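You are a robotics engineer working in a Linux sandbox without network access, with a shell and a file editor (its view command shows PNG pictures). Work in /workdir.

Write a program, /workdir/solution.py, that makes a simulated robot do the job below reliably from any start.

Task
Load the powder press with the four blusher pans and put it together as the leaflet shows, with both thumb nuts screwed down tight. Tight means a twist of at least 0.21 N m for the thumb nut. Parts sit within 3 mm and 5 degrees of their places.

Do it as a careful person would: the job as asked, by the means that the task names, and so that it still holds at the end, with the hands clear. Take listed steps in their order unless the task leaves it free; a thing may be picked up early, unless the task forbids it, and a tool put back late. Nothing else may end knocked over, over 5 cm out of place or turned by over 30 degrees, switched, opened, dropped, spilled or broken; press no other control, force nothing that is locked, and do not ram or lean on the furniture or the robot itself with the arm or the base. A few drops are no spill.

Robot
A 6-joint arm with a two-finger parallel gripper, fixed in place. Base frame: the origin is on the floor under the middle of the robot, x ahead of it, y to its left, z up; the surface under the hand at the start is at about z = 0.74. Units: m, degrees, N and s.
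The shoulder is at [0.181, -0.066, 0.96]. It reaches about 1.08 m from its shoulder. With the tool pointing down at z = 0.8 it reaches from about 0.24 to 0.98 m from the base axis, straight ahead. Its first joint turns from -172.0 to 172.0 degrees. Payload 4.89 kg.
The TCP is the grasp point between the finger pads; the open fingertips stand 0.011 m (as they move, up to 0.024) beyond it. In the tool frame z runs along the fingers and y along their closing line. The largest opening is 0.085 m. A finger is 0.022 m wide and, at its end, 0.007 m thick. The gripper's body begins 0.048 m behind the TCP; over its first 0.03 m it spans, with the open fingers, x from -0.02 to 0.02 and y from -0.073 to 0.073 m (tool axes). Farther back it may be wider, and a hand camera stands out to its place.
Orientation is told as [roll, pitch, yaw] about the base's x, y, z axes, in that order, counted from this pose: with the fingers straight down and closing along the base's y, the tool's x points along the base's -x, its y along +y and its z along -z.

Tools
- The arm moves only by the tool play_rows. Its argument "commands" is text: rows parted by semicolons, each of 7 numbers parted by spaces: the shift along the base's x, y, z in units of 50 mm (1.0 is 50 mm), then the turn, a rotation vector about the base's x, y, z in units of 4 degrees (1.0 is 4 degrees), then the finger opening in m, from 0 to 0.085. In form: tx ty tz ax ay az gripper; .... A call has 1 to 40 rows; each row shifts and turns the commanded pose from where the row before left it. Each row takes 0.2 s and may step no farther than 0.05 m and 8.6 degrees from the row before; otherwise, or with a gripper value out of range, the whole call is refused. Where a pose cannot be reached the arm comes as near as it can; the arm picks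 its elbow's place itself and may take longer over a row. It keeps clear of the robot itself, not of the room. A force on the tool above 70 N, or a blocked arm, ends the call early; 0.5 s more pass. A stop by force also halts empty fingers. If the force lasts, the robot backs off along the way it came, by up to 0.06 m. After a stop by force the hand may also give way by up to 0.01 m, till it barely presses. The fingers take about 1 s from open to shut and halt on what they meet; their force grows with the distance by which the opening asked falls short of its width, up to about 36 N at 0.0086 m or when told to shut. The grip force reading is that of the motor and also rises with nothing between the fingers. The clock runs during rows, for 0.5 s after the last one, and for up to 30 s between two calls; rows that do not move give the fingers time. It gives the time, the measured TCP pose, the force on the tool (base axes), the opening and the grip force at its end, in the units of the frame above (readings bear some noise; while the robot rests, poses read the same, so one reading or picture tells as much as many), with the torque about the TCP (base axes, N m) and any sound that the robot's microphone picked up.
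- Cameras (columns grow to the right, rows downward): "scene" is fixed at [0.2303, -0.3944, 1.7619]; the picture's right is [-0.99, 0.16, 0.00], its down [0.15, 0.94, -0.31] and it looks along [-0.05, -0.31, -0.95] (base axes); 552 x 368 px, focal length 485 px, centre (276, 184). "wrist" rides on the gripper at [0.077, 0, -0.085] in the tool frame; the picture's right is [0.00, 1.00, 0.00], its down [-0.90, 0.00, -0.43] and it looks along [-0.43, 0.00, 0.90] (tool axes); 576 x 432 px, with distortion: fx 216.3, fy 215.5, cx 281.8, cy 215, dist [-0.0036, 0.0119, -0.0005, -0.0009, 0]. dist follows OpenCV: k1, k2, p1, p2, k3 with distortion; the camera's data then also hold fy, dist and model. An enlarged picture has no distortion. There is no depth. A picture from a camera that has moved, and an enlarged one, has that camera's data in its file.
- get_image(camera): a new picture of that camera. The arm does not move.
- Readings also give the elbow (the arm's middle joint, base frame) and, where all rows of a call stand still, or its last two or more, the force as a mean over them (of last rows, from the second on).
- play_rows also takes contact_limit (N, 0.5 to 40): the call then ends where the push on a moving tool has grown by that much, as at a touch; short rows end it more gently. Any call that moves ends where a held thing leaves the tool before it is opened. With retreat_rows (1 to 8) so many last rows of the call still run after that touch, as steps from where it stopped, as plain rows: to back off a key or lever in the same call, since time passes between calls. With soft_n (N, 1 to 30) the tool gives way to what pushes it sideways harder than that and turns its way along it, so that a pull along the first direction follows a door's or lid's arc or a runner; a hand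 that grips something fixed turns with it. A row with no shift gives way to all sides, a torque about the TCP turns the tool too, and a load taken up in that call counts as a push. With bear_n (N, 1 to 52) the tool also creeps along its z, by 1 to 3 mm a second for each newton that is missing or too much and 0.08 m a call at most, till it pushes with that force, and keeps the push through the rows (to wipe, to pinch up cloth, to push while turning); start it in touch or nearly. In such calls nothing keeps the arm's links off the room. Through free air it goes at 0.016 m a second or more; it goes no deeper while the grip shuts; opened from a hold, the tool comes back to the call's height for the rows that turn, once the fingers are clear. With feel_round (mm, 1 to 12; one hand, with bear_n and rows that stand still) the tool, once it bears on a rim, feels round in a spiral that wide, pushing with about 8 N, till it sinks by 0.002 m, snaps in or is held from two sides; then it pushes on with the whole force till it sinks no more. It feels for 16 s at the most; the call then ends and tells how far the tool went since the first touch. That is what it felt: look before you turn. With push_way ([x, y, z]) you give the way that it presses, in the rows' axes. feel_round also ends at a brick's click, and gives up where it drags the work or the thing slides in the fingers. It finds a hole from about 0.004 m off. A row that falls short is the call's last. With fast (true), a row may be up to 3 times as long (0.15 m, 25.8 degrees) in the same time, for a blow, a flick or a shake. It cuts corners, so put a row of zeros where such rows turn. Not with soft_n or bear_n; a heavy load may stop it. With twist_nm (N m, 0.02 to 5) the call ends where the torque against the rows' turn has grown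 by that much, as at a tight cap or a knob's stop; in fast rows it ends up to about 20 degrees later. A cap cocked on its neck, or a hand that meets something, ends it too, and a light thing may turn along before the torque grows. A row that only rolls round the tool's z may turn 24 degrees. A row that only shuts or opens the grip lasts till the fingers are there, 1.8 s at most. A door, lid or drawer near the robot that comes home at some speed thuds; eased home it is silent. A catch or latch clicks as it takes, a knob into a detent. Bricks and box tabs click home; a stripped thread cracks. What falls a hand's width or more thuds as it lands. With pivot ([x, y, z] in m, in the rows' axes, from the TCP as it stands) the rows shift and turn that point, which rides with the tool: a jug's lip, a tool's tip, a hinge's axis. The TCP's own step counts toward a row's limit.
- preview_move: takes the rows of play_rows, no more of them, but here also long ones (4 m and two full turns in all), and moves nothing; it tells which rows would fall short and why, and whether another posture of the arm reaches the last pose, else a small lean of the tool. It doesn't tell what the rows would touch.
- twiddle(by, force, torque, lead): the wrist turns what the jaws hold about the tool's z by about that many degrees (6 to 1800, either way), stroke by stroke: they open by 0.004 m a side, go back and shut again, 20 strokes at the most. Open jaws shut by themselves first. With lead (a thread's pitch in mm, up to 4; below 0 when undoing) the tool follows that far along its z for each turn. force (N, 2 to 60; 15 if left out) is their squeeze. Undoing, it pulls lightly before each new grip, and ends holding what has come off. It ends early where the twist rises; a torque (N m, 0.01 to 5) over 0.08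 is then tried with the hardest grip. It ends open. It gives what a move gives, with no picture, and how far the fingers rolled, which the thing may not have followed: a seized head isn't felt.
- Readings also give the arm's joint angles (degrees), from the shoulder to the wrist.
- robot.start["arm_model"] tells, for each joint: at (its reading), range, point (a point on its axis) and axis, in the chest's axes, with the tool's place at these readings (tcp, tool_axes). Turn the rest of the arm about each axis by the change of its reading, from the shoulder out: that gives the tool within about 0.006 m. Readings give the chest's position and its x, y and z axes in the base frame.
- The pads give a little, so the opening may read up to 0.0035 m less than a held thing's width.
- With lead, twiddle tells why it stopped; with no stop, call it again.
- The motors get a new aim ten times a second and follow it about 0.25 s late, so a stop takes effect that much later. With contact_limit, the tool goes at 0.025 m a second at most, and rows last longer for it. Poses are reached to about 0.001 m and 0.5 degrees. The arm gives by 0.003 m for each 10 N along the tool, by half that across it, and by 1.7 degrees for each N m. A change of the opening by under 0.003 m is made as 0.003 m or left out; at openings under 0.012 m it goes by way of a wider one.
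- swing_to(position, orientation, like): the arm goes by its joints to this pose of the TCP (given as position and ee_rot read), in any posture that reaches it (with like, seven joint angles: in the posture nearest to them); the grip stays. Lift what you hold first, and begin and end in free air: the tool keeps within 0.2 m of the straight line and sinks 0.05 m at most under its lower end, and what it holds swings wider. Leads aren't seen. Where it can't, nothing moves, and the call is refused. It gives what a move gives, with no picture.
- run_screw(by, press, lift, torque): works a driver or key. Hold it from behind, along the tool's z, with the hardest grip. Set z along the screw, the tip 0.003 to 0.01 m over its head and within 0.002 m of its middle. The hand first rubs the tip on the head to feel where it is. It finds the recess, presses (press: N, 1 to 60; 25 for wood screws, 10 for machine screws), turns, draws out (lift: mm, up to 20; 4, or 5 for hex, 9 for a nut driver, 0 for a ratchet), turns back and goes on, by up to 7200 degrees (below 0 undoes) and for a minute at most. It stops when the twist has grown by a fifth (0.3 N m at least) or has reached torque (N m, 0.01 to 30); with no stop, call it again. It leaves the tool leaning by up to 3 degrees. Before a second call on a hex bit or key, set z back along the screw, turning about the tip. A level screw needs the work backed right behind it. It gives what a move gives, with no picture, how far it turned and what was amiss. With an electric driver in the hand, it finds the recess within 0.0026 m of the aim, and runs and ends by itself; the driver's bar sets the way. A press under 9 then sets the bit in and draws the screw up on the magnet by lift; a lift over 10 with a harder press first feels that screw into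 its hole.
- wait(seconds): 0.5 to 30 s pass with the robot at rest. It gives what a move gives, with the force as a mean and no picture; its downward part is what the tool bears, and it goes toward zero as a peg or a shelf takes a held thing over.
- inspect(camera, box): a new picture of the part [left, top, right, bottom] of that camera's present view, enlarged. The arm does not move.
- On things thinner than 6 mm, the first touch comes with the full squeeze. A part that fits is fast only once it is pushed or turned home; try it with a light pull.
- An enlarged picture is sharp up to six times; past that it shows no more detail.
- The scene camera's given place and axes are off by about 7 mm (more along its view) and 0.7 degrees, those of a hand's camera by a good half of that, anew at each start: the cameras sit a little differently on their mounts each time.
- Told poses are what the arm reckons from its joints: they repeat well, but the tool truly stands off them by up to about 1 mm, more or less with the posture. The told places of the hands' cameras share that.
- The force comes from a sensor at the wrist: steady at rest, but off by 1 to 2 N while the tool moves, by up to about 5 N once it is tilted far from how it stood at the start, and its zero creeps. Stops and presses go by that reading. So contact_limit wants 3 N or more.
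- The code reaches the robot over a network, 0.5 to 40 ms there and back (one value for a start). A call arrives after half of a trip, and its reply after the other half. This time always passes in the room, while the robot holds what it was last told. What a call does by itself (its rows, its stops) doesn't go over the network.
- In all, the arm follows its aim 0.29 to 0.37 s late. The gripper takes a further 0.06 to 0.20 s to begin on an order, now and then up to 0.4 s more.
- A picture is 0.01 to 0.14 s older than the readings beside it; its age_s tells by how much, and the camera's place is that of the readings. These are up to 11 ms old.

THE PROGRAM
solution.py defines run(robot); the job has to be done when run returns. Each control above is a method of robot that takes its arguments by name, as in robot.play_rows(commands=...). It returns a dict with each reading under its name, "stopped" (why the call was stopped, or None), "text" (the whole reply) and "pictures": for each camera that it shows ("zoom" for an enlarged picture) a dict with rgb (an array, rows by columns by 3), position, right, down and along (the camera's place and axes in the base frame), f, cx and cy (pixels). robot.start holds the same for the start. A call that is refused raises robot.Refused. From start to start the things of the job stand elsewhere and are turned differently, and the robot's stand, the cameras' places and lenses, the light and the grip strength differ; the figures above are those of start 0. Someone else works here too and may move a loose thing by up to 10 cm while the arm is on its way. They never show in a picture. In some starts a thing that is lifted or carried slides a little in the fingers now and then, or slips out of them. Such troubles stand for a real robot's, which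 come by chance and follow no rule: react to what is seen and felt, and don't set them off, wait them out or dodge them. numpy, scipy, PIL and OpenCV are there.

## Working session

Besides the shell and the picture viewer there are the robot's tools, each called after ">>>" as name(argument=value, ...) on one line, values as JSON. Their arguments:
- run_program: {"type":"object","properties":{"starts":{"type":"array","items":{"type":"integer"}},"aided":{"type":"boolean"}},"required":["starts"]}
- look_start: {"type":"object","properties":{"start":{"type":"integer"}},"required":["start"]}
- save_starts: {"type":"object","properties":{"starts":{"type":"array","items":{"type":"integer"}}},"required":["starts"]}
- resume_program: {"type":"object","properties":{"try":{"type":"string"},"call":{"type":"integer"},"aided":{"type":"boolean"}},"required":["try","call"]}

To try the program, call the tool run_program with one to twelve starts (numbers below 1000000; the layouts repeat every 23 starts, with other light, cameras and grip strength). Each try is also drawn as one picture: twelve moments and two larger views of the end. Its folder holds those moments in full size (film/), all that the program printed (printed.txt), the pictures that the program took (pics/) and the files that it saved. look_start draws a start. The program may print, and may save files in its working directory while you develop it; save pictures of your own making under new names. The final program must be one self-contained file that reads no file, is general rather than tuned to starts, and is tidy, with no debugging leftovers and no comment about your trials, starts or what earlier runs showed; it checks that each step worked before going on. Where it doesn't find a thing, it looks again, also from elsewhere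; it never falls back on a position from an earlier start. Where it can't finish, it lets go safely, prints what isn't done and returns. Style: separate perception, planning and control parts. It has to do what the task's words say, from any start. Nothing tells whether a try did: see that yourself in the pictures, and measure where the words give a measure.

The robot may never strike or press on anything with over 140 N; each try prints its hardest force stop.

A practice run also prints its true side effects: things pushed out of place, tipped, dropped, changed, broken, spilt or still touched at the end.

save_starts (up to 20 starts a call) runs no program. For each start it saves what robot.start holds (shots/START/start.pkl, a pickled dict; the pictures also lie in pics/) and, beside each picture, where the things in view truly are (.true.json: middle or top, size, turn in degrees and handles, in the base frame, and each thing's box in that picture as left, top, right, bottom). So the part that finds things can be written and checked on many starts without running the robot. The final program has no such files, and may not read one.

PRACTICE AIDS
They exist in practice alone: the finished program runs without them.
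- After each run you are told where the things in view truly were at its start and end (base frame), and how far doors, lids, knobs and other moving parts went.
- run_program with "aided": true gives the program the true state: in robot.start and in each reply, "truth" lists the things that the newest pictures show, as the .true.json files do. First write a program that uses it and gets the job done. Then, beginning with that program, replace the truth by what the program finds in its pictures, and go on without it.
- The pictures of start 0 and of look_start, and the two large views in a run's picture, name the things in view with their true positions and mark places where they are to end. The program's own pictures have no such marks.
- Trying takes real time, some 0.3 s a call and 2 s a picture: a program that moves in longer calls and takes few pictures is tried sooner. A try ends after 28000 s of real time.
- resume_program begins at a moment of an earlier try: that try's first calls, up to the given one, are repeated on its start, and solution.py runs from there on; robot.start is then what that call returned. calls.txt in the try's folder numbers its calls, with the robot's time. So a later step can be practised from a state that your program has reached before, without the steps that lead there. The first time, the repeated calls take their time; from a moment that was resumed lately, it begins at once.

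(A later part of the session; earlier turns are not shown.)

```bash
cd /workdir && cat src/b_vision.py | head -420
```

```text
# ======================================================================== perception

WRIST_SIZE, WRIST_CENTRE, WRIST_FOCAL = np.array([576, 432]), np.array([282, 215]), 216.0
FAINT_EDGE = 0.035      # step in log brightness at which an edge counts half
SURE = 0.33             # score from which a fit is believed


def camera_axes(picture):
    return Rotation.from_matrix(np.array([picture[axis] for axis in ('right', 'down', 'along')]).T).as_matrix()


def edge_field(tone):
    """For each pixel the edge's direction, as a doubled angle, times its strength from 0 to 1."""
    gx, gy = (cv2.Sobel(tone, cv2.CV_32F, *d) / 4 for d in ((1, 0), (0, 1)))
    xx, yy, xy = (gx * gx).mean(2), (gy * gy).mean(2), (gx * gy).mean(2)
    return np.dstack([xx - yy, 2 * xy]) / (xx + yy + (2 * FAINT_EDGE) ** 2)[..., None]


class View:
    """A picture with the pose of its camera and the solids that stand in its way."""

    def __init__(self, picture, camera, screens=()):
        self.rgb = picture['rgb'].astype(np.float32)
        self.camera, self.screens = camera, list(screens)
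        self.f = picture['f']
        self.centre = np.array([picture['cx'], picture['cy']]) - 0.5
        self.size = np.array(self.rgb.shape[1::-1])
        self.tone = np.log(cv2.GaussianBlur(self.rgb, (0, 0), 0.8) + 25)
        self._grain = {}

    def project(self, points):
        q = self.camera.local(points)
        return self.centre + self.f * q[..., :2] / np.maximum(q[..., 2:], 1.0)

    def pixel(self, point):
        """The length that one pixel covers at a point."""
        return max(self.camera.local(point)[2], 30.0) / self.f

    def sample(self, image, points, border=cv2.BORDER_REPLICATE):
        """Values of an image at a two-dimensional array of points."""
        return cv2.remap(image, self.project(points).astype(np.float32), None, cv2.INTER_LINEAR,
                         borderMode=border)

    def shows(self, point, margin):
        """Whether anything within the margin of a point lies in the picture."""
        return (abs(self.project(point) - self.size / 2) < self.size / 2 + margin / self.pixel(point)).all()

    def sees(self, points, solids=()):
        uv = self.project(points)
        seen = ((uv > 3) & (uv < self.size - 4)).all(1)
        solids, middle = [*self.screens, *solids], points.mean(0)
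        if solids:
            ray, offsets = self.camera.p - middle, np.array([solid.pose.p for solid in solids]) - middle
            off_ray = offsets - np.outer(np.clip(offsets @ ray / (ray @ ray), 0, 1), ray)
            sizes = np.linalg.norm([solid.half for solid in solids], axis=1)
            near = np.linalg.norm(off_ray, axis=1) < sizes + np.linalg.norm(points - middle, axis=1).max()
            for solid in itertools.compress(solids, near):
                seen[seen] = ~solid.hides(points[seen], self.camera.p)
        return seen

    def grain(self, blur):
        """The picture's edge field, thinned to lines that are then spread over `blur` pixels."""
        blur = max(round(2 * blur) / 2, 1.0)
        if blur not in self._grain:
            slopes = (np.int16(1000 * cv2.Sobel(self.tone, cv2.CV_32F, *d)) for d in ((1, 0), (0, 1)))
            crests = cv2.Canny(*slopes, 1, 1, L2gradient=True) > 0
            field = 2.5 * blur * cv2.GaussianBlur(edge_field(self.tone) * crests[..., None], (0, 0), blur)
            self._grain[blur] = field / np.maximum(np.linalg.norm(field, axis=2, keepdims=True), 1)
        return self._grain[blur]


def visible_edges(part, view, screens=()):
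    """Points and tangents, in the base frame, of the part's edges that the view shows."""
    edges = part.kind.edges(part.pose.local(view.camera.p))
    points, tangents = part.pose.apply(edges[:, :3]), edges[:, 3:] @ part.pose.R.T
    seen = view.sees(points, [*part.solids(), *screens])
    return points[seen], tangents[seen]


def edge_offsets(view, points, tangents, spread):
    """Search across each model edge: the search directions, the offsets found and their weights."""
    normals = unit(np.cross(tangents, points - view.camera.p))
    pixel = view.pixel(points.mean(0))
    spread = max(spread, 0.9 * pixel)
    steps = np.arange(-int(3 * spread / pixel) - 2, int(3 * spread / pixel) + 3) * pixel
    across = points[:, None] + steps[:, None] * normals[:, None]
    strips = [view.sample(view.tone, across + k * pixel * tangents[:, None]) for k in (-1.5, 0, 1.5)]
    tones = sum(strips) / 3
    slope = np.sqrt(((tones[:, 2:] - tones[:, :-2]) ** 2).mean(2))
    askew = ((strips[2] - strips[0]) ** 2).mean(2)[:, 2:-2]
    before, here, after = slope[:, :-2], slope[:, 1:-1], slope[:, 2:]
    peaks = (here > before) & (here >= after)
    places = steps[2:-2] + pixel * np.clip((after - before) / (2 * (2 * here - before - after) + 1e-6), -1, 1)
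    strengths = np.maximum(here ** 2 - askew, 0) / (here ** 2 + askew + FAINT_EDGE ** 2)
    weights = peaks * strengths * np.exp(-0.5 * (places / spread) ** 2)
    offsets = (weights ** 2 * places).sum(1) / ((weights ** 2).sum(1) + 1e-9)
    return normals, offsets, weights.max(1), spread


def freedom(shift, rise, tilt, yaw):
    """The motions that a fit may make, as columns scaled by how far each is expected to go."""
    return np.diag([shift, shift, rise, tilt, tilt, yaw]).astype(float)


RESTING = freedom(3, 1.5, 2, 6)


def refine(part, views, motions, screens=(), spreads=(1.2, 0.8, 0.5, 0.35, 0.25, 0.25)):
    """Move the part until its edges lie on those in the pictures; returns it with its score."""
    part, gone = Part(part.kind, part.pose), np.zeros(motions.shape[1])
    for spread in spreads:
        normal, right, matches = np.eye(len(gone)), -gone, []
        for view in views:
            points, tangents = visible_edges(part, view, screens)
            if len(points) < 6:
                continue
            normals, offsets, weights, used = edge_offsets(view, points, tangents, spread)
            slopes = np.hstack([normals, np.radians(np.cross(points - part.pose.p, normals))]) @ motions
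            weighted = slopes.T * weights / (2 * used) ** 2
            normal, right = normal + weighted @ slopes, right + weighted @ offsets
            matches.append(weights)
        if not matches:
            return Part(part.kind, part.pose)
        step = np.linalg.solve(normal, right)
        gone, move = gone + step, motions @ step
        part.pose = part.pose.shifted(move[:3]).turned(move[3:])
        matches = np.concatenate(matches)
        part.score = matches.sum() / (len(matches) + 5) - min(0.004 * gone @ gone, 0.15)
    return part


def sweep(part, views, shifts, blur, screens=()):
    """How well the part's edges agree with the pictures at each of many shifts."""
    total, count = np.zeros(len(shifts)), 5
    for view in views:
        points, tangents = visible_edges(part, view, screens)
        if len(points) < 6:
            continue
        keep = slice(None, None, 1 + len(points) // 150)
        points, tangents = points[keep], tangents[keep]
        dx, dy = unit(view.project(points + 0.1 * tangents) - view.project(points)).T
        field = view.sample(view.grain(blur / view.pixel(part.pose.p)), points + shifts[:, None],
                            cv2.BORDER_CONSTANT)
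        total += field[..., 0] @ (dy * dy - dx * dx) - field[..., 1] @ (2 * dx * dy)
        count += len(points)
    return total / count


def locate(guesses, views, reach, motions, screens=(), tries=2):
    """The best fit near any of the guessed parts, each searched up to `reach` sideways."""
    step = max(reach / 14, 0.7)
    span = np.arange(-int(reach / step), int(reach / step) + 1) * step
    shifts = grid(span, span, [0.0])
    found = []
    for guess in guesses:
        agreement = sweep(guess, views, shifts, 0.6 * step, screens)
        best = agreement.argmax()
        found.append((agreement[best], Part(guess.kind, guess.pose.shifted(shifts[best]))))
    found.sort(key=lambda pair: -pair[0])
    spreads = (max(step, 1.0), 0.8, 0.5, 0.35, 0.25, 0.25)
    return max((refine(part, views, motions, screens, spreads) for _, part in found[:tries]),
               key=lambda part: part.score)


class Chart:
    """The edges that a view shows, laid onto a level square round a point."""

    def __init__(self, view, centre, reach, step, screens=()):
        span = np.arange(-reach, reach, step)
        self.step = step
        self.points = centre + np.dstack([*np.meshgrid(span, span), np.zeros((len(span),) * 2)])
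        clear = np.ones(view.rgb.shape[:2], np.float32)
        for solid in (*view.screens, *screens):
            shadow = np.clip(view.project(solid.surface(solid.half.max() / 4)), -1e4, 1e4)
            cv2.fillConvexPoly(clear, cv2.convexHull(shadow.astype(np.int32)), 0)
        clear = cv2.erode(view.sample(clear, self.points, cv2.BORDER_CONSTANT), np.ones((5, 5)))
        self.field = edge_field(view.sample(view.tone, self.points)) * clear[..., None]

    def rectangles(self, kind, count):
        """The places where the four sides of a box-shaped part show best."""
        field = cv2.GaussianBlur(self.field, (0, 0), 1.2)
        pad = int(kind.length / self.step)
        size, found = len(field), []
        for yaw in np.arange(0, 180, np.degrees(3 * self.step / kind.length) * 1.5):
            turned = np.radians(2 * yaw)
            across = np.pad(field @ np.float32([np.cos(turned), np.sin(turned)]), pad)
            edges = outline(kind.length, kind.width, 0, kind.length / 20)
            cells = np.rint(flat((0, 0, 0), yaw).apply(edges[:, :3]) / self.step).astype(int) + pad
            score = 1.0
            for way in ((1, 0), (-1, 0), (0, 1), (0, -1)):
                side = cells[edges[:, 3:5] @ way > 0.5]
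                total = sum(across[y:y + size, x:x + size] for x, y, _ in side) / len(side)
                score = score * (np.maximum(total if way[1] else -total, 0) + 0.05)
            best = np.unravel_index(score.argmax(), score.shape)
            found.append((score[best], Part(kind, flat(self.points[best] - UP * kind.height / 2, yaw))))
        return [part for _, part in sorted(found, key=lambda pair: -pair[0])[:count]]

    def spots(self):
        """Places with edges in all directions, as round any small part."""
        blur = 8 / self.step
        roundness = (cv2.GaussianBlur(np.linalg.norm(self.field, axis=2), (0, 0), blur)
                     - np.linalg.norm(cv2.GaussianBlur(self.field, (0, 0), blur), axis=2))
        peaks = (roundness == cv2.dilate(roundness, np.ones((11, 11)))) & (roundness > 0.05)
        return list(self.points[peaks][np.argsort(-roundness[peaks])])


def colour_of(part, views, screens=()):
    """The part's redness, its yellowness and its brightness against its surroundings, as log ratios."""
    body = part.kind.solids[0]
    face = Solid(body.pose, body.half * (0.85, 0.85, 1), body.round).placed(part.pose).surface(3)
    face = face[face[:, 2] > part.pose.p[2]]
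    around = part.pose.p + ring(part.kind.width + 30, 0)[:, :3]
    found = []
    for view in views:
        seen = face[view.sees(face, screens)]
        if len(seen) > len(face) / 3:
            red, green, blue = np.median(view.sample(view.tone, seen[None])[0], axis=0)
            backdrop = np.median(view.sample(view.tone, around[None])[0, :, 1])
            found.append((red - green, green - blue, green - backdrop))
    return np.mean(found, axis=0) if found else np.full(3, np.nan)


def looks_right(part, views, screens=()):
    """Whether edges and colour bear out that the part is there."""
    if part.score < SURE:
        return False
    if len(part.kind.solids) > len(BASE.solids):
        return True
    red, yellow, bright = colour_of(part, views, screens)
    grey = abs(red) < 0.14 and yellow < 0.14
    return {'red': red > 0.25 and yellow < 0.35, 'teal': red < -0.22, 'brass': yellow > 0.3,
            'black': grey and bright < -0.2, 'white': grey and bright > -0.1, 'steel': grey}[part.kind.colour]


def attitudes(kind, point, levels):
    """Guesses at how a small part may rest at a point, in groups: standing, upside down, lying."""
    groups = [[Pose((*point[:2], level + kind.height / 2)) for level in levels]]
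    if kind is NUT:
        groups.append([pose @ FLIP for pose in groups[0]])
    if kind.height > 10:
        groups.append([flat((*point[:2], level + kind.width / 2), yaw) @ ON_ITS_SIDE
                       for level in levels for yaw in range(0, 360 if kind is NUT else 180, 20)])
    return [[Part(kind, pose) for pose in group] for group in groups]


def identify(scene, kinds, point, views, reach, screens=()):
    """The small part that best explains what the views show near a point, or None."""
    views = [view for view in views if view.shows(point, reach + 15)]
    groups = [group for kind in kinds for group in attitudes(kind, point, scene.levels(kind, point))]
    best = None
    for group in sorted(groups, key=lambda group: group[0].lying):
        if best and best.score > 0.62 and group[0].lying:
            break
        part = locate(group, views, reach, RESTING, screens, tries=3)
        if part.lying and part.score > SURE / 2:
            turns = [Part(part.kind, part.pose.turned(UP * yaw)) for yaw in (*range(-12, 13, 4), 80, 90, 100)]
            part = locate(turns, views, 5, RESTING, screens, tries=3)
        if (not best or part.score > best.score) and looks_right(part, views, screens):
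            best = part
    return best


def find_board(view, height):
    """The board in a picture of the whole bench, turned so that its y points to the robot's side."""
    middle = view.camera.p + view.camera.z * (height - view.camera.p[2]) / view.camera.z[2]
    board = locate(Chart(view, middle, 700, 5).rectangles(BOARD, 3), [view], 15, freedom(5, 10, 0, 1))
    if board.pose.y @ board.pose.p > 0:
        board.pose = board.pose.turned(UP * 180)
    return board


def find_leaflet(scene, views):
    """Where along the back of the board the leaflet stands."""
    slide = np.zeros((6, 1))
    slide[:3, 0] = 10 * scene.board.x
    guesses = [Part(LEAFLET, (scene.board @ LEAFLET_PLACE).shifted(scene.board.x * x)) for x in range(-90, 91, 6)]
    best = max((refine(guess, views, slide, spreads=(4, 2)) for guess in guesses), key=lambda part: part.score)
    return best.solids()[0]


def find_long_part(scene, kind, wide, close):
    """The base or a plate, wherever it lies on the bench, or None."""
    guesses = []
    if kind in RACKS:
        guesses.append(Part(kind, Pose(scene.spot(*RACKS[kind], kind.stand + kind.height / 2), scene.board.R)))
    for view in wide:
        for seen in Chart(view, scene.spot(0, 0, kind.height), 520, 2.5, [scene.leaflet]).rectangles(kind, 2):
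            ray = seen.pose.p - view.camera.p
            rises = np.array([-BOARD.height, 0, kind.stand][:2 + bool(kind.stand)])
            guesses += [Part(kind, seen.pose.shifted(ray * rise / ray[2])) for rise in rises]
    found = [locate([guess], close, 14, freedom(4, 5, 1.5, 2)) for guess in guesses]
    return max((part for part in found if looks_right(part, close)), key=lambda part: part.score, default=None)


def find_near(scene, kinds, spots, views):
    """The distinct small parts near the spots, apart from those fitted to the press; the surest first."""
    found, tried = [], []
    for spot in spots:
        if all(apart(spot, other) > 9 for other in tried) and all(apart(spot, part.pose.p) > 17 for part in found):
            tried.append(spot)
            part = identify(scene, kinds, spot, views, 18, scene.solids())
            if part and all(np.linalg.norm(part.pose.p - seat.p) > 6 for seat in scene.filled_seats()):
                found.append(part)
    distinct = []
    for part in sorted(found, key=lambda part: -part.score):
        if all(apart(part.pose.p, other.pose.p) > 17 for other in distinct):
            distinct.append(part)
    return distinct


def find_small_parts(scene, kinds, wide, close):
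    """All parts of these kinds that the views show outside the things that the scene holds."""
    screens = [scene.leaflet, *scene.solids()]
    spots = [scene.spot(x, y) for x, y in PAN_STANDS + WASHER_STANDS]
    spots += [spot for view in wide for spot in Chart(view, scene.spot(0, 0, 10), 620, 2, screens).spots()]
    return find_near(scene, kinds, spots, close)


def find_at_seat(scene, kind, centre, views):
    """The part that sits in a seat or hangs over it, or None."""
    seat, screens, motions = scene.seat(centre), scene.press.solids(), freedom(1.5, 2, 4, 1)
    low = [Part(kind, seat.shifted(UP * dz)) for dz in (0, 2, 4)]
    found = [locate(low, views, 3, motions, screens, tries=3)]
    if found[0].score < 0.55 or not looks_right(found[0], views, screens):
        leans = [(0, 0, 0), (0, 3, 0), (0, -3, 0)] if not kind.round else 8 * ring(2, 0)[::3, :3]
        high = [Part(kind, seat.shifted(UP * dz).turned(seat.R @ lean))
                for dz in np.arange(2, entry_height(kind, centre) + 4, 2.5) for lean in [(0, 0, 0), *leans]]
        found.append(locate(high, views, 3, motions, screens, tries=6))
    return max((part for part in found if looks_right(part, views, screens)),
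               key=lambda part: part.score, default=None)


def is_seated(part, seat):
    return apart(part.pose.p, seat.p) < 2 and part.outline()[:, 2].max() < seat.p[2] + part.kind.height / 2 + 2.5


def find_in_hand(held, view):
    """How the held part sits in the fingers, which let it slide along their faces; None if it doesn't show."""
    tool = view.tool
    motions = np.kron(np.eye(2), tool.R) @ np.diag([3, 0.3, 3, 0.5, 5, 0.5])
    expected = tool @ held.pose
    best = locate([Part(held.kind, expected)], [view], 3, motions)
    for swings in (range(-16, 17, 8), range(-60, 61, 6)):
        slid = locate([Part(held.kind, expected.shifted(tool.z * slide).turned(tool.y * swing))
                       for slide in (-3, 0, 3, 6, 9) for swing in swings], [view], 9, motions, tries=4)
        if slid.score > best.score + 0.04:
            best = slid
        if best.score > 0.45:
            break
    return Part(held.kind, tool.inverse() @ best.pose, best.score) if best.score > SURE else None


def solve_mount(sightings):
    """The camera mount and plate pose that best explain the plate's fit in each view, and the mean miss."""
    first = sightings[0][1]
    corners = grid((-90, 0, 90), (-20, 20), [first.kind.height / 2])
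    rays = [unit(view.camera.local(part.pose.apply(corners))) for view, part in sightings]

    def unpack(x):
        return CAMERA_MOUNT.shifted(x[:3]).turned(x[3:6]), first.pose.shifted(x[6:9]).turned(x[9:])

    def misses(x):
        mount, target = unpack(x)
        return np.concatenate([180 * (unit((view.tool @ mount).local(target.apply(corners))) - seen)
                               for (view, _), seen in zip(sightings, rays)], axis=None)

    best = least_squares(lambda x: np.r_[misses(x), x[:3] / 30, x[3:6] / 3], np.zeros(12),
                         loss='soft_l1', f_scale=0.3).x
    return (*unpack(best), abs(misses(best)).mean())


def calibrate(views, plate):
    """The hand camera's true mount and the plate's pose from views all round it, or None."""
    for reach, rises in ((16, (-8, -4, 0, 4, 8)), (3, (0,))):
        guesses = [Part(plate.kind, plate.pose.shifted(UP * dz)) for dz in rises]
        sightings = [(view, locate(guesses, [view], reach, freedom(3, 4, 1, 1))) for view in views]
        sightings = [(view, part) for view, part in sightings if part.score > 0.45]
        if len(sightings) < 6:
            return None
        mount, pose, miss = solve_mount(sightings)
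        plate = Part(plate.kind, pose)
        for view in views:
            view.camera = view.tool @ mount
    return (mount, pose) if miss < 0.3 else None
```

```bash
cd /workdir && cat src/c_plan.py src/d_arm.py
```

```text
# ======================================================================== planning

def clearance(points, solids, enough=25.0):
    """The least distance between points and solids, counted up to `enough`."""
    least = enough
    for solid in solids:
        near = points[points[:, 2] < solid.pose.p[2] + abs(solid.pose.R[2]) @ solid.half + least]
        near = near[(abs(near - solid.pose.p) < abs(solid.pose.R) @ solid.half + least).all(1)]
        if len(near):
            least = min(least, solid.distance(near).min())
    return least


def hand_points(opening, load=()):
    """Points on the hand and on what it holds, in the tool frame."""
    return np.vstack([solid.surface(np.clip(solid.half.min() * 0.6, 4, 25)) for solid in hand_solids(opening)]
                     + [solid.surface(7) for solid in load])


def stance(p, yaw, tilt=0.0, roll=0.0):
    """A tool pose; a tilt above zero leans the tool about its closing line so that the camera rises."""
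    return Pose(p, Rotation.from_euler('ZYX', (yaw, tilt, roll), degrees=True).as_matrix() @ TOOL_DOWN)


def stance_angles(tool):
    return Rotation.from_matrix(tool.R @ TOOL_DOWN).as_euler('ZYX', degrees=True)


class Posture:
    """How the arm stands for a tool pose, from the arm's link lengths; `ease` is how far it is from its limits."""
    SHOULDER = np.array([60.0, 0.0, 960.0])
    UPPER_ARM, FOREARM, SIDE_STEP, WRIST_LINK, TOOL_LENGTH = 425.0, 392.2, 133.3, 99.7, 242.0
    # For each swing of the first joint, the least lean at which the upper arm stays clear of the robot's mast.
    MAST = np.array([(-150, 90), (-149, 51.5), (-129, 51.5), (-123, 47.8), (-117, 42.8), (-111, 32.5), (-108, 16),
                     (-106.5, -19), (30, -19), (118, 2), (119, 90)]).T

    def __init__(self, tool):
        wrist = tool.p - self.TOOL_LENGTH * tool.z - self.SHOULDER
        swing = np.arctan2(wrist[1], wrist[0]) - np.arcsin(min(self.SIDE_STEP / np.hypot(*wrist[:2]), 1))
        side = np.array([-np.sin(swing), np.cos(swing), 0])
        link = unit(np.cross(tool.z, side))
        span = wrist - self.SIDE_STEP * side - self.WRIST_LINK * link
        length = np.linalg.norm(span)
        bend = np.arccos(min((self.UPPER_ARM ** 2 + length ** 2 - self.FOREARM ** 2)
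                             / (2 * self.UPPER_ARM * length), 1))
        self.swing, self.twist = np.degrees(swing), np.degrees(np.arctan2(link @ tool.y, -link @ tool.x))
        self.slack = self.UPPER_ARM + self.FOREARM - 6 - length
        self.headroom = np.degrees(np.arccos(span[2] / length) - bend) - np.interp(self.swing, *self.MAST)
        self.ease = min(self.slack / 2, self.headroom, 162 - abs(self.twist), 60 * (0.62 - link[2]))


def within_reach(*tools):
    return all(Posture(tool).ease > 0 for tool in tools)


def between(start, goal, step, turn):
    """Poses from start (left out) to goal, turning the way that the last joint's range allows."""
    first, last = Posture(start), Posture(goal)
    angles = stance_angles(start)
    change = stance_angles(goal) - angles
    allowed = wrap(last.swing - first.swing) - (last.twist - first.twist)
    change[0] = allowed + wrap(change[0] - allowed)
    count = int(max(np.linalg.norm(goal.p - start.p) / step, np.linalg.norm(change) / turn)) + 1
    return [stance(start.p + (goal.p - start.p) * k / count, *(angles + change * k / count))
            for k in range(1, count + 1)]


def along(path, step, turn):
    return [pose for start, goal in zip(path, path[1:]) for pose in between(start, goal, step, turn)]


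def climb(pose, height, wide):
    """Stops from a pose up to a height that give way to the mast, widely if so told, and to the end of reach."""
    axis = Pose(Posture.SHOULDER)
    stops, last = [pose], None
    for _ in range(60):
        higher = pose.at_height(np.clip(height, pose.p[2], pose.p[2] + 12))
        posture, arrived = Posture(higher), pose.p[2] > height - 0.1
        if posture.headroom < (15 if wide and arrived else 0) and abs(posture.swing) > 60:
            move, pose = 'swing', axis.turned(-2 * UP * np.sign(posture.swing)) @ axis.inverse() @ pose
        elif posture.slack < (25 if wide and arrived else 0):
            move, pose = 'draw in', pose.shifted(8 * unit((axis.p - pose.p) * (1, 1, 0)))
        elif not arrived:
            move, pose = 'rise', higher
        else:
            break
        stops, last = stops[:len(stops) - (move == last)] + [pose], move
    return stops


TRAVEL_HEIGHT = 44.0    # over the table; clears any small part, also one that somebody has moved


def routes(scene, start, goal, body):
    """Clear ways from start to goal as lists of stops: low and straight ones first, then detours."""
    obstacles = scene.obstacles()
    least_ease = min(0, Posture(start).ease) - 0.5

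    def room(poses):
        return clearance(np.vstack([pose.apply(body) for pose in poses]), obstacles, 12.0)

    def passable(path, wanted):
        poses = path[:1] + along(path, 14, 7)
        return all(Posture(pose).ease > least_ease for pose in poses) and room(poses) > wanted

    tight = min(room([start]), room([goal])) - 1.5
    if apart(start.p, goal.p) < 30 and passable([start, goal], tight):
        yield [goal]
    lifts = [scene.table + TRAVEL_HEIGHT - (body @ end.R[2]).min() for end in (start, goal)]
    for hub, wide in itertools.product((None, (0, 30), (100, -20), (-100, -20)), (False, True)):
        for rise in range(0, 201, 40):
            up, down = (climb(end, lift + rise, wide) for end, lift in zip((start, goal), lifts))
            turn = [Pose(scene.spot(*hub), end.R).at_height(max(lifts) + rise + 20)
                    for end in (up[-1], down[-1])] if hub else []
            if passable([up[-1], *turn, down[-1]], 9) and passable(up, tight) and passable(down, tight):
                yield up[1:] + turn + down[::-1]
                break


def viewpoints(target, R, distance):
    """Tool poses with the axes R from which the hand camera sees the target, the most square first."""
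    for ahead, aside in ((0, 0), (13, 0), (25, 0), (-10, 0), (10, 25), (10, -25), (22, 35), (22, -35)):
        ray = R @ unit(np.array([-np.tan(np.radians(ahead)), np.tan(np.radians(aside)), 1.0]))
        yield Pose(target - distance * ray - R @ CAMERA_MOUNT.p, R)


@dataclass
class Grip:
    """A way to take a part; `rest` is how it is to be set down first, if it can't go straight in."""
    tool: Pose
    width: float
    cost: float
    rest: np.ndarray = None
    opening: float = 0.0

    @property
    def hover(self):
        return self.tool.shifted(-50 * self.tool.z)


TILTS = (0, 4, 8, 12, 18, 24, 30, 40, 50, 60, -4, -8, -12, -18, -24, -30)
TIP_GAP = 1.8


def grip_options(part, floor):
    """Every way to take a part that rests over a floor of the given height."""
    kind, pose = part.kind, part.pose
    if part.lying:
        across = unit(np.cross(UP, pose.z))
        frame, half = Pose(pose.p, np.array([pose.z, across, np.cross(pose.z, across)]).T), kind.width / 2
        depth, yaws = half + 5, range(0, 360, 90)
    else:
        frame, half = pose if pose.z[2] > 0 else pose @ FLIP, kind.height / 2
        depth, yaws = kind.depth if part.upright else half + 5, range(0, 360, 15 if kind.round else 180)
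    gap = TIP_GAP if kind.height > 6 else 0.2

    def take(yaw, tilt, forward, cost, rest=None, width=kind.width):
        corner = FINGER_HALF * abs(np.sin(np.radians(tilt)))
        tip = stance((forward, 0, max(half - depth, floor - pose.p[2] + gap + corner)), 0, tilt)
        tool = frame @ flat((0, 0, 0), yaw) @ tip.shifted(-tip.z * finger_reach(width))
        return Grip(tool, width, cost, rest)

    for yaw, tilt in itertools.product(yaws, TILTS):
        lean, side = abs(tilt), np.sign(tilt)
        forward = -4 * np.sin(np.radians(tilt))
        as_it_is = rotation(UP * -yaw) @ frame.R.T @ pose.R
        if not kind.round:
            if lean <= 30:
                yield from (take(yaw, tilt, shift, lean / 4 + abs(shift) / 15) for shift in (0, -20, 20, -40, 40))
        elif part.upright:
            if lean <= (0 if kind is NUT else 12):
                yield take(yaw, tilt, 0, lean / 4)
            yield take(yaw, tilt, forward, 8 + lean / 4, as_it_is)
        else:
            lengthwise = part.lying and yaw % 180 != 0
            ends_up = side * np.cos(np.radians(yaw)) > 0 or kind.either_way or not part.lying
            if (tilt < -20 or tilt > 45) and ends_up and not lengthwise:
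                length = (kind.height if part.lying else kind.width) / 2
                inset = max(TIP_GAP + FINGER_HALF * np.cos(np.radians(tilt)) - length, -1.0)
                yield take(yaw, tilt, side * inset, abs(tilt - (64 if tilt > 0 else -30)) / 4,
                           rotation((0, -90 * side, 0)) @ as_it_is)
            if part.lying:
                yield take(yaw, tilt, forward, 20 + lean / 4, as_it_is, kind.height if lengthwise else kind.width)


def grips(scene, part, handy):
    """The ways to take a part that leave the hand room, best first; `handy` is the yaw preferred."""
    obstacles = scene.obstacles(without=[part])
    options = []
    for grip in grip_options(part, scene.ground(part.pose.p)):
        if within_reach(grip.tool, grip.hover, grip.tool.shifted(UP * 25)):
            grip.cost += abs(wrap(stance_angles(grip.tool)[0] - handy)) / 120
            grip.cost += max(0, 14 - Posture(grip.tool).slack) / 10
            options.append(grip)
    options.sort(key=lambda grip: grip.cost)
    for play, wanted in ((14, 4.0), (8, 1.5)):
        for grip in options:
            opening = min(grip.width + play, 85)
            body = grip.tool.apply(hand_points(opening))
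            if clearance(body + UP * wanted, obstacles) > wanted:
                yield replace(grip, opening=opening)


def levelled(part, limit=4.0):
    """The part's pose without its tilt, if that is under the limit, as fits leave it on something that rests flat."""
    axis = part.pose.z
    level = unit(axis * (1, 1, 0)) if part.lying else UP * np.sign(axis[2])
    tilt = angle_between(axis, level)
    return part.pose.turned(unit(np.cross(axis, level)) * tilt) if tilt < limit else part.pose


def axis_change(a, b):
    """The angle between two parts' axes, whichever way these point."""
    return min(angle_between(a.z, b.z), angle_between(a.z, -b.z))


def follow_part(tool, before, part):
    """A tool pose planned for a part at `before`, carried along to where the part is now."""
    old, new = (before.z, part.pose.z) if part.kind.round else (before.x, part.pose.x)
    turn = wrap(2 * (heading(new) - heading(old))) / 2 if part.lying or not part.kind.round else 0.0
    return flat(part.pose.p, turn) @ tool.shifted(-before.p)


def releases(scene, held, places, opening):
    """Tool poses that put the held part at one of the places and leave the hand room there."""
    body, obstacles = hand_points(opening), scene.obstacles()
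    for place in places:
        tool = place @ held.pose.inverse()
        points = tool.apply(body)
        low = points[:, 2] < points[:, 2].min() + 10
        if (within_reach(tool, tool.shifted(UP * 40))
                and clearance(points[~low], obstacles) > 3 and clearance(points[low] + UP * 9, obstacles) > 1):
            yield tool


def seatings(press, held, centre):
    """The poses in which the held part may go to its seat, those with the camera over the press first."""
    seat = press.pose @ Pose(centre)
    flip = FLIP if held.pose.z[2] > 0 else Pose()
    askew = heading(flip.R @ held.pose.R[1]) - 90
    askew = askew if held.kind.round else 180 * round(askew / 180)
    inward = 0 if centre[0] >= 0 else 180
    turns = (0, 180, 30, -30, 150, -150) if held.kind.round else (0, 180)
    return [seat @ flat((0, 0, 0), inward + turn - askew) @ flip for turn in turns]


def serves(scene, grip, part, centre):
    """Whether a part that is taken with this grip can go straight to its seat."""
    held = Part(part.kind, grip.tool.inverse() @ part.pose)
    return any(releases(scene, held, seatings(scene.press, held, centre), grip.width + 8))


def free_places(scene, kind, rest, near, yaws):
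    """Level places with room for a part that is turned as `rest` says, the nearest first."""
    shape = np.vstack([solid.surface(6) for solid in kind.solids]) @ rest.T
    things = scene.holders() + scene.solids()
    spots = grid(np.arange(-150, 251, 20), np.arange(-30, 241, 15))
    for x, y in spots[np.argsort(np.linalg.norm(spots - near, axis=1))]:
        spot = scene.spot(x, y)
        centre = (*spot[:2], scene.ground(spot) - shape[:, 2].min())
        for yaw in yaws:
            place = flat(centre, heading(scene.board.x) + yaw)
            points = place.apply(shape)
            margins = scene.margin(points)
            if (margins.min() > 4 or margins.max() < -14) and clearance(points, things) > 18:
                yield place @ Pose(R=rest)


# ======================================================================== control

class Trouble(Exception):
    """A step went wrong."""


class OutOfReach(Trouble):
    """The arm could not follow a move."""


class NotFound(Trouble):
    """A part is nowhere to be seen."""


class Arm:
    """Moves the arm and takes pictures. `aim` tracks the pose that the rows have commanded so far."""

    def __init__(self, robot):
        self.robot, self.mount = robot, CAMERA_MOUNT
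        self.held = None    # the part in the fingers, with its pose in the tool frame
        self.read(robot.start)
        self.aim, self.opening = self.pose, min(self.width, 85.0)

    def read(self, reply):
        turned = Rotation.from_euler('xyz', reply['ee_rot'], degrees=True).as_matrix()
        self.pose = Pose(1000 * np.array(reply['position']), turned @ TOOL_DOWN)
        self.width = 1000 * reply['width']
        self.stopped = reply.get('stopped')
        return reply

    def rows(self, poses):
        return [' '.join('%.5f' % v for v in (*(b.p - a.p) / 50, *rotation_vector(b.R @ a.R.T) / 4,
                                              self.opening / 1000))
                for a, b in zip([self.aim, *poses], poses)]

    def reaches(self, path):
        """Whether the arm can follow the path without meeting its limits or itself."""
        fine = along([self.aim, *path], 45, 10)
        rows = self.rows(fine if len(fine) <= 40 else along([self.aim, *path], 120, 25))
        try:
            return 'every row is in reach' in self.robot.preview_move(commands=';'.join(rows))['text']
        except self.robot.Refused:
            return False

    def play(self, poses, **guards):
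        """Run through the poses; returns whether the arm got to the last."""
        for first in range(0, len(poses), 40):
            part = poses[first:first + 40]
            reply = self.read(self.robot.play_rows(commands=';'.join(self.rows(part)), **guards))
            if self.stopped or 'out of reach' in reply['text']:
                self.aim = self.pose
                if 'left the tool' in reply['text']:
                    self.lose_grip()
                return False
            self.aim = part[-1]
        return True

    def lose_grip(self):
        self.held = None
        raise Trouble('the part slipped out of the fingers')

    def move(self, goal, step=45.0, rest=0):
        """A straight move through free air."""
        if not self.play(between(self.aim, goal, step, 8.0) + [goal] * rest):
            raise Trouble('the arm was stopped: %s' % self.stopped) if self.stopped else OutOfReach('out of reach')
        error = self.pose.p - goal.p
        self.aim = goal.shifted(0.3 * error).turned(0.3 * rotation_vector(self.pose.R @ goal.R.T))

    def creep(self, goal, force, step=4.0):
        """A slow move that ends at a touch; returns whether it touched."""
        return not self.play(between(self.aim, goal, step, 1.0), contact_limit=force)

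    def fingers(self, opening):
        self.opening = float(np.clip(opening, 0, 85))
        self.play([self.aim] * 2)

    def let_go(self, opening, back):
        """Open the fingers and draw them out along their length."""
        self.held = None
        self.fingers(opening)
        self.move(self.aim.shifted(-back * self.aim.z), step=15, rest=1)

    def twist(self, degrees, torque):
        """Screw what lies between the fingers; returns whether the torque was reached."""
        reply = self.read(self.robot.twiddle(by=degrees, force=15, torque=torque,
                                             lead=THREAD_PITCH * np.sign(degrees)))
        self.aim, self.opening, self.held = self.pose, self.width, None
        return 'rose to the torque' in reply['text']

    def picture(self, window):
        """An enlarged picture of a window of the hand camera's view."""
        picture = self.robot.inspect(camera='wrist', box=[int(edge) for edge in window])['pictures']['zoom']
        tool = Pose(self.pose.p, camera_axes(picture) @ CAMERA_MOUNT.R.T)
        view = View(picture, tool @ self.mount, [solid.placed(tool) for solid in hand_solids(self.width)[:8]])
        view.tool = tool
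        return view

    def load(self):
        """The solids of the held part, in the tool frame."""
        return self.held.solids() if self.held else []

    def picture_of(self, points, margin):
        """A picture that is just wide enough for the points and a margin round them."""
        q = (self.pose @ self.mount).local(points)
        depth = np.maximum(q[:, 2:], 30.0)
        uv, spare = WRIST_CENTRE + WRIST_FOCAL * q[:, :2] / depth, WRIST_FOCAL * margin / depth
        low, high = np.clip((uv - spare).min(0), 0, WRIST_SIZE), np.clip((uv + spare).max(0), 0, WRIST_SIZE)
        half = np.maximum((high - low) / 2, 60)
        middle = np.clip((low + high) / 2, half, WRIST_SIZE - half)
        return self.picture((*(middle - half), *(middle + half)))

    def overview(self, window=None):
        """A picture from the fixed camera."""
        if window is None:
            picture = self.robot.get_image(camera='scene')['pictures']['scene']
        else:
            picture = self.robot.inspect(camera='scene', box=[int(edge) for edge in window])['pictures']['zoom']
        return View(picture, Pose(1000 * np.array(picture['position']), camera_axes(picture)))


class Pilot:
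    """Takes the hand across the bench by ways that are clear of everything known."""

    def __init__(self, arm, scene):
        self.arm, self.scene = arm, scene

    def route(self, goal, then=()):
        """A clear way to the goal that the arm can follow, and go on from to further poses; or None."""
        body = hand_points(self.arm.opening, self.arm.load())
        if within_reach(goal) and clearance(goal.apply(body), self.scene.obstacles()) > 3:
            for path in itertools.islice(routes(self.scene, self.arm.aim, goal, body), 4):
                if self.arm.reaches([*path, *then]):
                    return path
        return None

    def travel(self, goal, then=()):
        """Go to the goal if there is a way; returns whether the hand got there."""
        for _ in range(2):
            path = self.route(goal, then)
            if not path:
                break
            try:
                for stop in path:
                    self.arm.move(stop, rest=int(stop is path[-1]))
                return True
            except OutOfReach:
                continue
        return False

    def go(self, goals):
        """Go to the first of the goals that can be reached; returns whether there was one."""
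        return any(self.travel(goal) for goal in itertools.islice(filter(within_reach, goals), 30))

    def rise(self, height):
        """Straight up, or as far as the arm reaches."""
        for share in (1.0, 0.6, 0.3):
            goal = self.arm.aim.shifted(UP * height * share)
            if Posture(goal).slack > -4 and self.arm.reaches([goal]):
                self.arm.move(goal, step=15)
                return
```

```bash
cd /workdir && sed -n 1,300p src/e_job.py
```

```text
BOARD_TOP_GUESS = 749.0
SURVEYS = (((-130, 20), (130, 20)), ((-250, 130), (200, 130)), ((-330, -40), (330, -10), (0, 220)))
CALIBRATION_TURNS = ((-90, 0, 0, 250), (-90, -15, 0, 190), (-50, 0, 18, 180), (0, 0, 0, 170), (0, 0, -18, 180),
                     (0, 22, 0, 200), (60, 0, 0, 180), (-130, 0, -18, 180), (-180, 0, 0, 170), (-180, 15, 15, 200))


class Lookout:
    """Takes the cameras to where they are needed and keeps the scene up to date."""

    def __init__(self, arm, scene, pilot):
        self.arm, self.scene, self.pilot = arm, scene, pilot
        self.doubts = []    # parts that a survey showed and a close look didn't

    # ------------------------------------------------------------ the whole bench

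    def get_bearings(self):
        """Find the board and the long parts, calibrate the hand camera, then find the small parts."""
        scene = self.scene
        self.find_bench()
        wide, close = self.survey_pictures(SURVEYS[0])
        heights = [Part(BOARD, scene.board.shifted(UP * dz)) for dz in range(-24, 25, 8)]
        scene.board = locate(heights, wide, 40, freedom(5, 8, 0, 1), tries=4).pose
        scene.leaflet = find_leaflet(scene, wide)
        self.note_long_parts(wide, close)
        plate = self.calibrate_camera()
        for view in wide + close:
            view.camera = view.tool @ self.arm.mount
        foot = plate.pose.p[2] - plate.kind.height / 2
        step = min((foot - level for level in scene.levels(plate.kind, plate.pose.p)), key=abs)
        board = Part(BOARD, scene.board.shifted(UP * step))
        scene.board = locate([board], wide + close, 10, freedom(5, 0, 0, 1)).pose
        scene.leaflet = find_leaflet(scene, wide)
        scene.press = None
        self.note_long_parts(wide, close)
        self.note_small_parts(wide, close)

    def find_bench(self):
        """Find the board from the fixed camera, moving the arm out of its way if need be."""
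        start = self.arm.aim
        for swing in (0, 30, -30):
            aside = flat((0, 0, 0), swing) @ start
            if swing and self.arm.reaches([aside]):
                self.arm.move(aside)
            board = find_board(self.arm.overview(), BOARD_TOP_GUESS)
            if board.score > SURE:
                self.scene.board = board.pose
                self.scene.leaflet = block(560, 316, 5).placed(board.pose @ LEAFLET_PLACE)
                return
        raise NotFound('the board was not found')

    def survey_pictures(self, places):
        """Whole and enlarged pictures of the bench from high over the given places."""
        wide, close = [], []
        for x, y in places:
            if self.pilot.go(stance(self.scene.spot(x * share, y, height), heading(self.scene.board.x) - 90)
                             for share in (1, 0.7, 0.4, 0) for height in (330, 260)):
                self.open_wide()
                wide.append(self.arm.picture((0, 0, *WRIST_SIZE)))
                close += [self.arm.picture((u, v, u + 208, v + 156)) for u in (0, 184, 368) for v in (0, 130)]
        if not wide:
            raise Trouble('no place to look from was in reach')
        return wide, close

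    def open_wide(self):
        """Get empty fingers out of the camera's way."""
        if self.arm.opening < 84 and not self.arm.held:
            self.arm.fingers(85)

    def calibrate_camera(self):
        """Look at a plate from all round to learn how the hand camera sits; returns that plate."""
        for attempt, kind in enumerate((GUIDE, NEST, GUIDE, BAR)):
            if attempt:
                self.note_long_parts(*self.survey_pictures(SURVEYS[0]))
            for plate in self.scene.loose(kind):
                views = []
                for yaw, tilt, roll, distance in CALIBRATION_TURNS:
                    axes = stance((0, 0, 0), heading(self.scene.board.x) + yaw, tilt, roll).R
                    if self.pilot.go(viewpoints(plate.pose.p, axes, distance)):
                        views.append(self.arm.picture_of(plate.outline(), 14))
                found = calibrate(views, plate)
                if found:
                    self.arm.mount, plate.pose = found
                    return plate
        raise NotFound('no plate was seen well enough to calibrate the hand camera')

    def note_long_parts(self, wide, close):
        scene = self.scene
        press = find_long_part(scene, scene.press.kind if scene.press else BASE, wide, close)
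        if not scene.press:
            scene.press = press
        elif press and (apart(press.pose.p, scene.press.pose.p) > 5 or abs(press.pose.y @ scene.press.pose.x) > 0.07):
            scene.press.pose = press.pose.turned(UP * 180 * (press.pose.x @ scene.press.pose.x < 0))
        plates = [find_long_part(scene, kind, wide, close) for kind in RACKS if scene.needed(kind)]
        scene.parts = [part for part in (scene.press, *plates) if part]

    def note_small_parts(self, wide, close):
        scene = self.scene
        found = find_small_parts(scene, [kind for kind in SMALL_KINDS if scene.needed(kind)], wide, close)
        for part in found:
            if any(part.kind is other.kind and apart(part.pose.p, other.pose.p) < 15 for other in self.doubts):
                part.score /= 2
        found.sort(key=lambda part: -part.score)
        for kind in SMALL_KINDS:
            scene.parts += [part for part in found if part.kind is kind][:scene.needed(kind)]

    def search(self, kind):
        """Look the bench over again, from one place after another, until a part of this kind shows clearly."""
        def clear():
            return [part for part in self.scene.loose(kind) if part.score > SURE + 0.12 * kind.round]

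        wide, close = [], []
        for places in SURVEYS:
            more = self.survey_pictures(places)
            wide, close = wide + more[0], close + more[1]
            self.note_long_parts(wide, close)
            self.note_small_parts(wide, close)
            if kind.round and not clear():
                self.search_press(kind)
            if clear():
                return
        if not self.scene.loose(kind):
            raise NotFound('no %s was found' % kind.name)

    def search_press(self, kind):
        """Look for a small part that lies on the press or close beside it."""
        press, views = self.scene.press, []
        for side in (-1, 1):
            axes = stance((0, 0, 0), heading(press.pose.x) + 90 * side).R
            if self.pilot.go(viewpoints(press.pose.p, axes, 220)):
                views += [self.arm.picture_of(press.pose.apply(grid((0, end), (-45, 45), (0, 50))), 12)
                          for end in (-125, 125)]
        spots = press.pose.apply(grid(np.arange(-112, 113, 28), (0, -26, 26, -50, 50), [0]))
        self.scene.parts += [part for part in find_near(self.scene, [kind], spots, views)[:1] if part.score > 0.45]

    # ------------------------------------------------------------ single parts

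    def look_at(self, part, axes):
        """A close picture of a part, with the tool turned about as `axes` say; none if out of reach."""
        yaw = stance_angles(Pose(R=axes))[0]
        turns = [axes] + [stance((0, 0, 0), yaw + swing, tilt).R for tilt in (0, 25, 50) for swing in (0, 90, -90, 180)]
        if not self.pilot.go(goal for R in turns for goal in viewpoints(part.pose.p, R, 165 if part.kind.round else 200)):
            return []
        self.open_wide()
        return [self.arm.picture_of(part.outline(), 24)]

    def refind(self, part, views, reach):
        """Update a loose part from close pictures; returns whether they show it."""
        screens = self.scene.solids(without=[part])
        found = refine(part, views, RESTING, screens)
        if part.kind.round:
            fresh = identify(self.scene, [part.kind], part.pose.p, views, reach, screens)
        else:
            turns = [Part(part.kind, part.pose.turned(UP * yaw)) for yaw in (0, -3, 3)]
            fresh = locate(turns, views, reach, freedom(3, 2, 1.5, 2), screens)
        if fresh and fresh.score > found.score - 0.05:
            found = fresh
        if not looks_right(found, views, screens):
            return False
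        part.pose, part.score = levelled(found, 4 if part.kind.round else 1.2), found.score
        return True

    def confirm(self, part, axes):
        """Find a part from close by, from further sides too if it shows poorly; returns the pictures."""
        views, shown = [], False
        for swing in (0, 90, -90):
            views += self.look_at(part, rotation(UP * swing) @ axes)
            shown = bool(views) and self.refind(part, views, 20)
            if shown and part.score > 0.55:
                break
        if views and not shown:
            self.doubts.append(part)
            raise Trouble('the %s is not where it was seen' % part.kind.name)
        return views

    def check_hand(self):
        """See how the held part sits in the fingers."""
        arm = self.arm
        if arm.width < arm.opening + 1:
            arm.lose_grip()
        arm.held = find_in_hand(arm.held, arm.picture_of(arm.pose.apply(arm.held.outline()), 12)) or arm.held

    # ------------------------------------------------------------ the press

    def press_picture(self, middle=0.0, half=108.0):
        """A picture of a stretch of the press, with the held part counted as a screen."""
        press = self.scene.press
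        top = max(press.kind.marks[len(BASE.marks):, 2], default=8) + 15
        stretch = np.clip((middle - half, middle + half), -108, 108)
        view = self.arm.picture_of(press.pose.apply(grid(stretch, (-36, 36), (0, top))), 10)
        view.screens += [solid.placed(view.tool) for solid in self.arm.load()]
        return view

    def press_in(self, views, turning=True, screens=()):
        """The pose of the press in the pictures; a picture of a short stretch can't tell its turn."""
        press = self.scene.press
        guesses = [Part(press.kind, press.pose.turned(UP * yaw)) for yaw in ((0, -2, 2) if turning else (0,))]
        found = locate(guesses, views, 8, freedom(2, 0.7, 0, turning), [*self.scene.solids(without=[press]), *screens])
        if found.score < SURE:
            raise Trouble('the press is not where it was seen')
        return found.pose

    def along_press(self):
        """The nearer of the two tool yaws that lie along the press."""
        yaw = heading(self.scene.press.pose.x)
        return yaw + 180 * (abs(wrap(stance_angles(self.arm.aim)[0] - yaw)) > 90)

    def inspect_seat(self, kind, centre):
        """Update the place of the press; returns the part that sits in a seat or hangs over it, or None."""
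        scene, views = self.scene, []
        turns = [stance((0, 0, 0), self.along_press() + swing).R for swing in (0, 180, 90, -90)]
        if self.pilot.go(goal for R in turns for goal in viewpoints(scene.seat(centre).p, R, 150 if kind.round else 190)):
            self.open_wide()
            views.append(self.press_picture(centre[0], kind.length + 5))
        if self.pilot.go(goal for R in turns for goal in viewpoints(scene.press.pose.p + 35 * R[:, 0], R, 235)):
            views += [self.press_picture()] + [self.press_picture(centre[0], kind.length + 5) for _ in range(kind.round)]
        scene.press.pose = self.press_in(views, screens=Part(kind, scene.seat(centre)).solids())
        found = find_at_seat(scene, kind, centre, views)
        if found and is_seated(found, scene.seat(centre)):
            whole = Part(scene.press.kind.plus(kind, centre), scene.press.pose)
            scene.press.pose = refine(whole, views, freedom(2, 0.7, 0, 1)).pose
        return found


class Handler:
    """Takes parts, carries them and puts them down."""

    def __init__(self, arm, scene, pilot, lookout):
        self.arm, self.scene, self.pilot, self.lookout = arm, scene, pilot, lookout

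    def choose_grip(self, part, centre):
        """The best grip that the arm can reach and that lets the part go to its seat, if it has one; or None."""
        scene = self.scene
        handy = heading(scene.press.pose.x) + 180 * (centre[0] < 0) if centre else heading(scene.board.x)
        usable = (grip for grip in grips(scene, part, handy)
                  if not centre or grip.rest is not None or serves(scene, grip, part, centre))
        for grip in itertools.islice(usable, 40):
            if self.pilot.route(grip.hover, [grip.tool, grip.tool.shifted(UP * 25)]):
                return grip
        return None

    def line_up(self, part, centre):
        """Look at a part closely and bring the hand over it; returns the grip, set to where the part is."""
        grip = self.choose_grip(part, centre)
        axes = (grip.tool if grip else stance((0, 0, 0), heading(self.scene.board.x))).R
        views = self.lookout.confirm(part, axes)
        for _ in range(4):
            grip, planned = self.choose_grip(part, centre), part.pose
            if not grip:
                break
            if self.pilot.travel(grip.hover):
                latest = self.arm.picture_of(part.outline(), 14)
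                if not self.lookout.refind(part, views + [latest], 8) or refine(part, [latest], RESTING).score < SURE / 2:
                    raise Trouble('the %s is no longer where it was seen' % part.kind.name)
                if apart(part.pose.p, planned.p) < 4 and axis_change(part.pose, planned) < 5:
                    return replace(grip, tool=follow_part(grip.tool, planned, part))
        raise Trouble('the arm finds no way to take the %s' % part.kind.name)

    def take(self, part, centre=None):
        """Grip a part and lift it; returns the grip."""
        arm, grip = self.arm, self.line_up(part, centre)
        arm.fingers(grip.opening)
        self.reach_in(grip.tool, part.kind)
        arm.fingers(grip.width - part.kind.squeeze)
        if abs(arm.width - grip.width + 1) > 3:
            arm.let_go(grip.opening, 50)
            raise Trouble('the fingers missed the %s' % part.kind.name)
        hold = arm.pose.inverse() @ part.pose
        arm.held = Part(part.kind, hold.shifted((0, -hold.p[1], 0)))
        self.scene.parts.remove(part)
        self.pilot.rise(25)
        self.lookout.check_hand()
        return grip

    def reach_in(self, tool, kind):
        """Bring the open fingers round a part, feeling for anything in the way; thin parts want the exact depth."""
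        arm = self.arm
        arm.move(tool.shifted(-(kind.depth + 16) * tool.z), step=20)
        for tries_left in (4, 3, 2, 1, 0):
            touched = arm.creep(tool, 5)
            miss = arm.pose.p - tool.p
            if touched and np.linalg.norm(miss) > 2.5:
                arm.let_go(arm.opening, 50)
                raise Trouble('something is in the way of the fingers at the %s' % kind.name)
            if touched or kind.height > 6 or -0.7 < miss[2] < 0.3 or not tries_left:
                return
            arm.aim = arm.aim.shifted(0.3 * miss)
            arm.move(tool.shifted(-2.5 * tool.z))

    def carry(self, places, above):
        """Bring the held part `above` the first of the places that the arm can serve; returns that place."""
        served = ((place, tool) for place in places
                  for tool in releases(self.scene, self.arm.held, [place], self.arm.width + 8))
        for place, tool in itertools.islice(served, 40):
            if self.pilot.travel(tool.shifted(UP * above), [tool, tool.shifted(-30 * tool.z)]):
                self.lookout.check_hand()
                return place
        raise Trouble('the arm finds no way to put the %s down' % self.arm.held.kind.name)
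```

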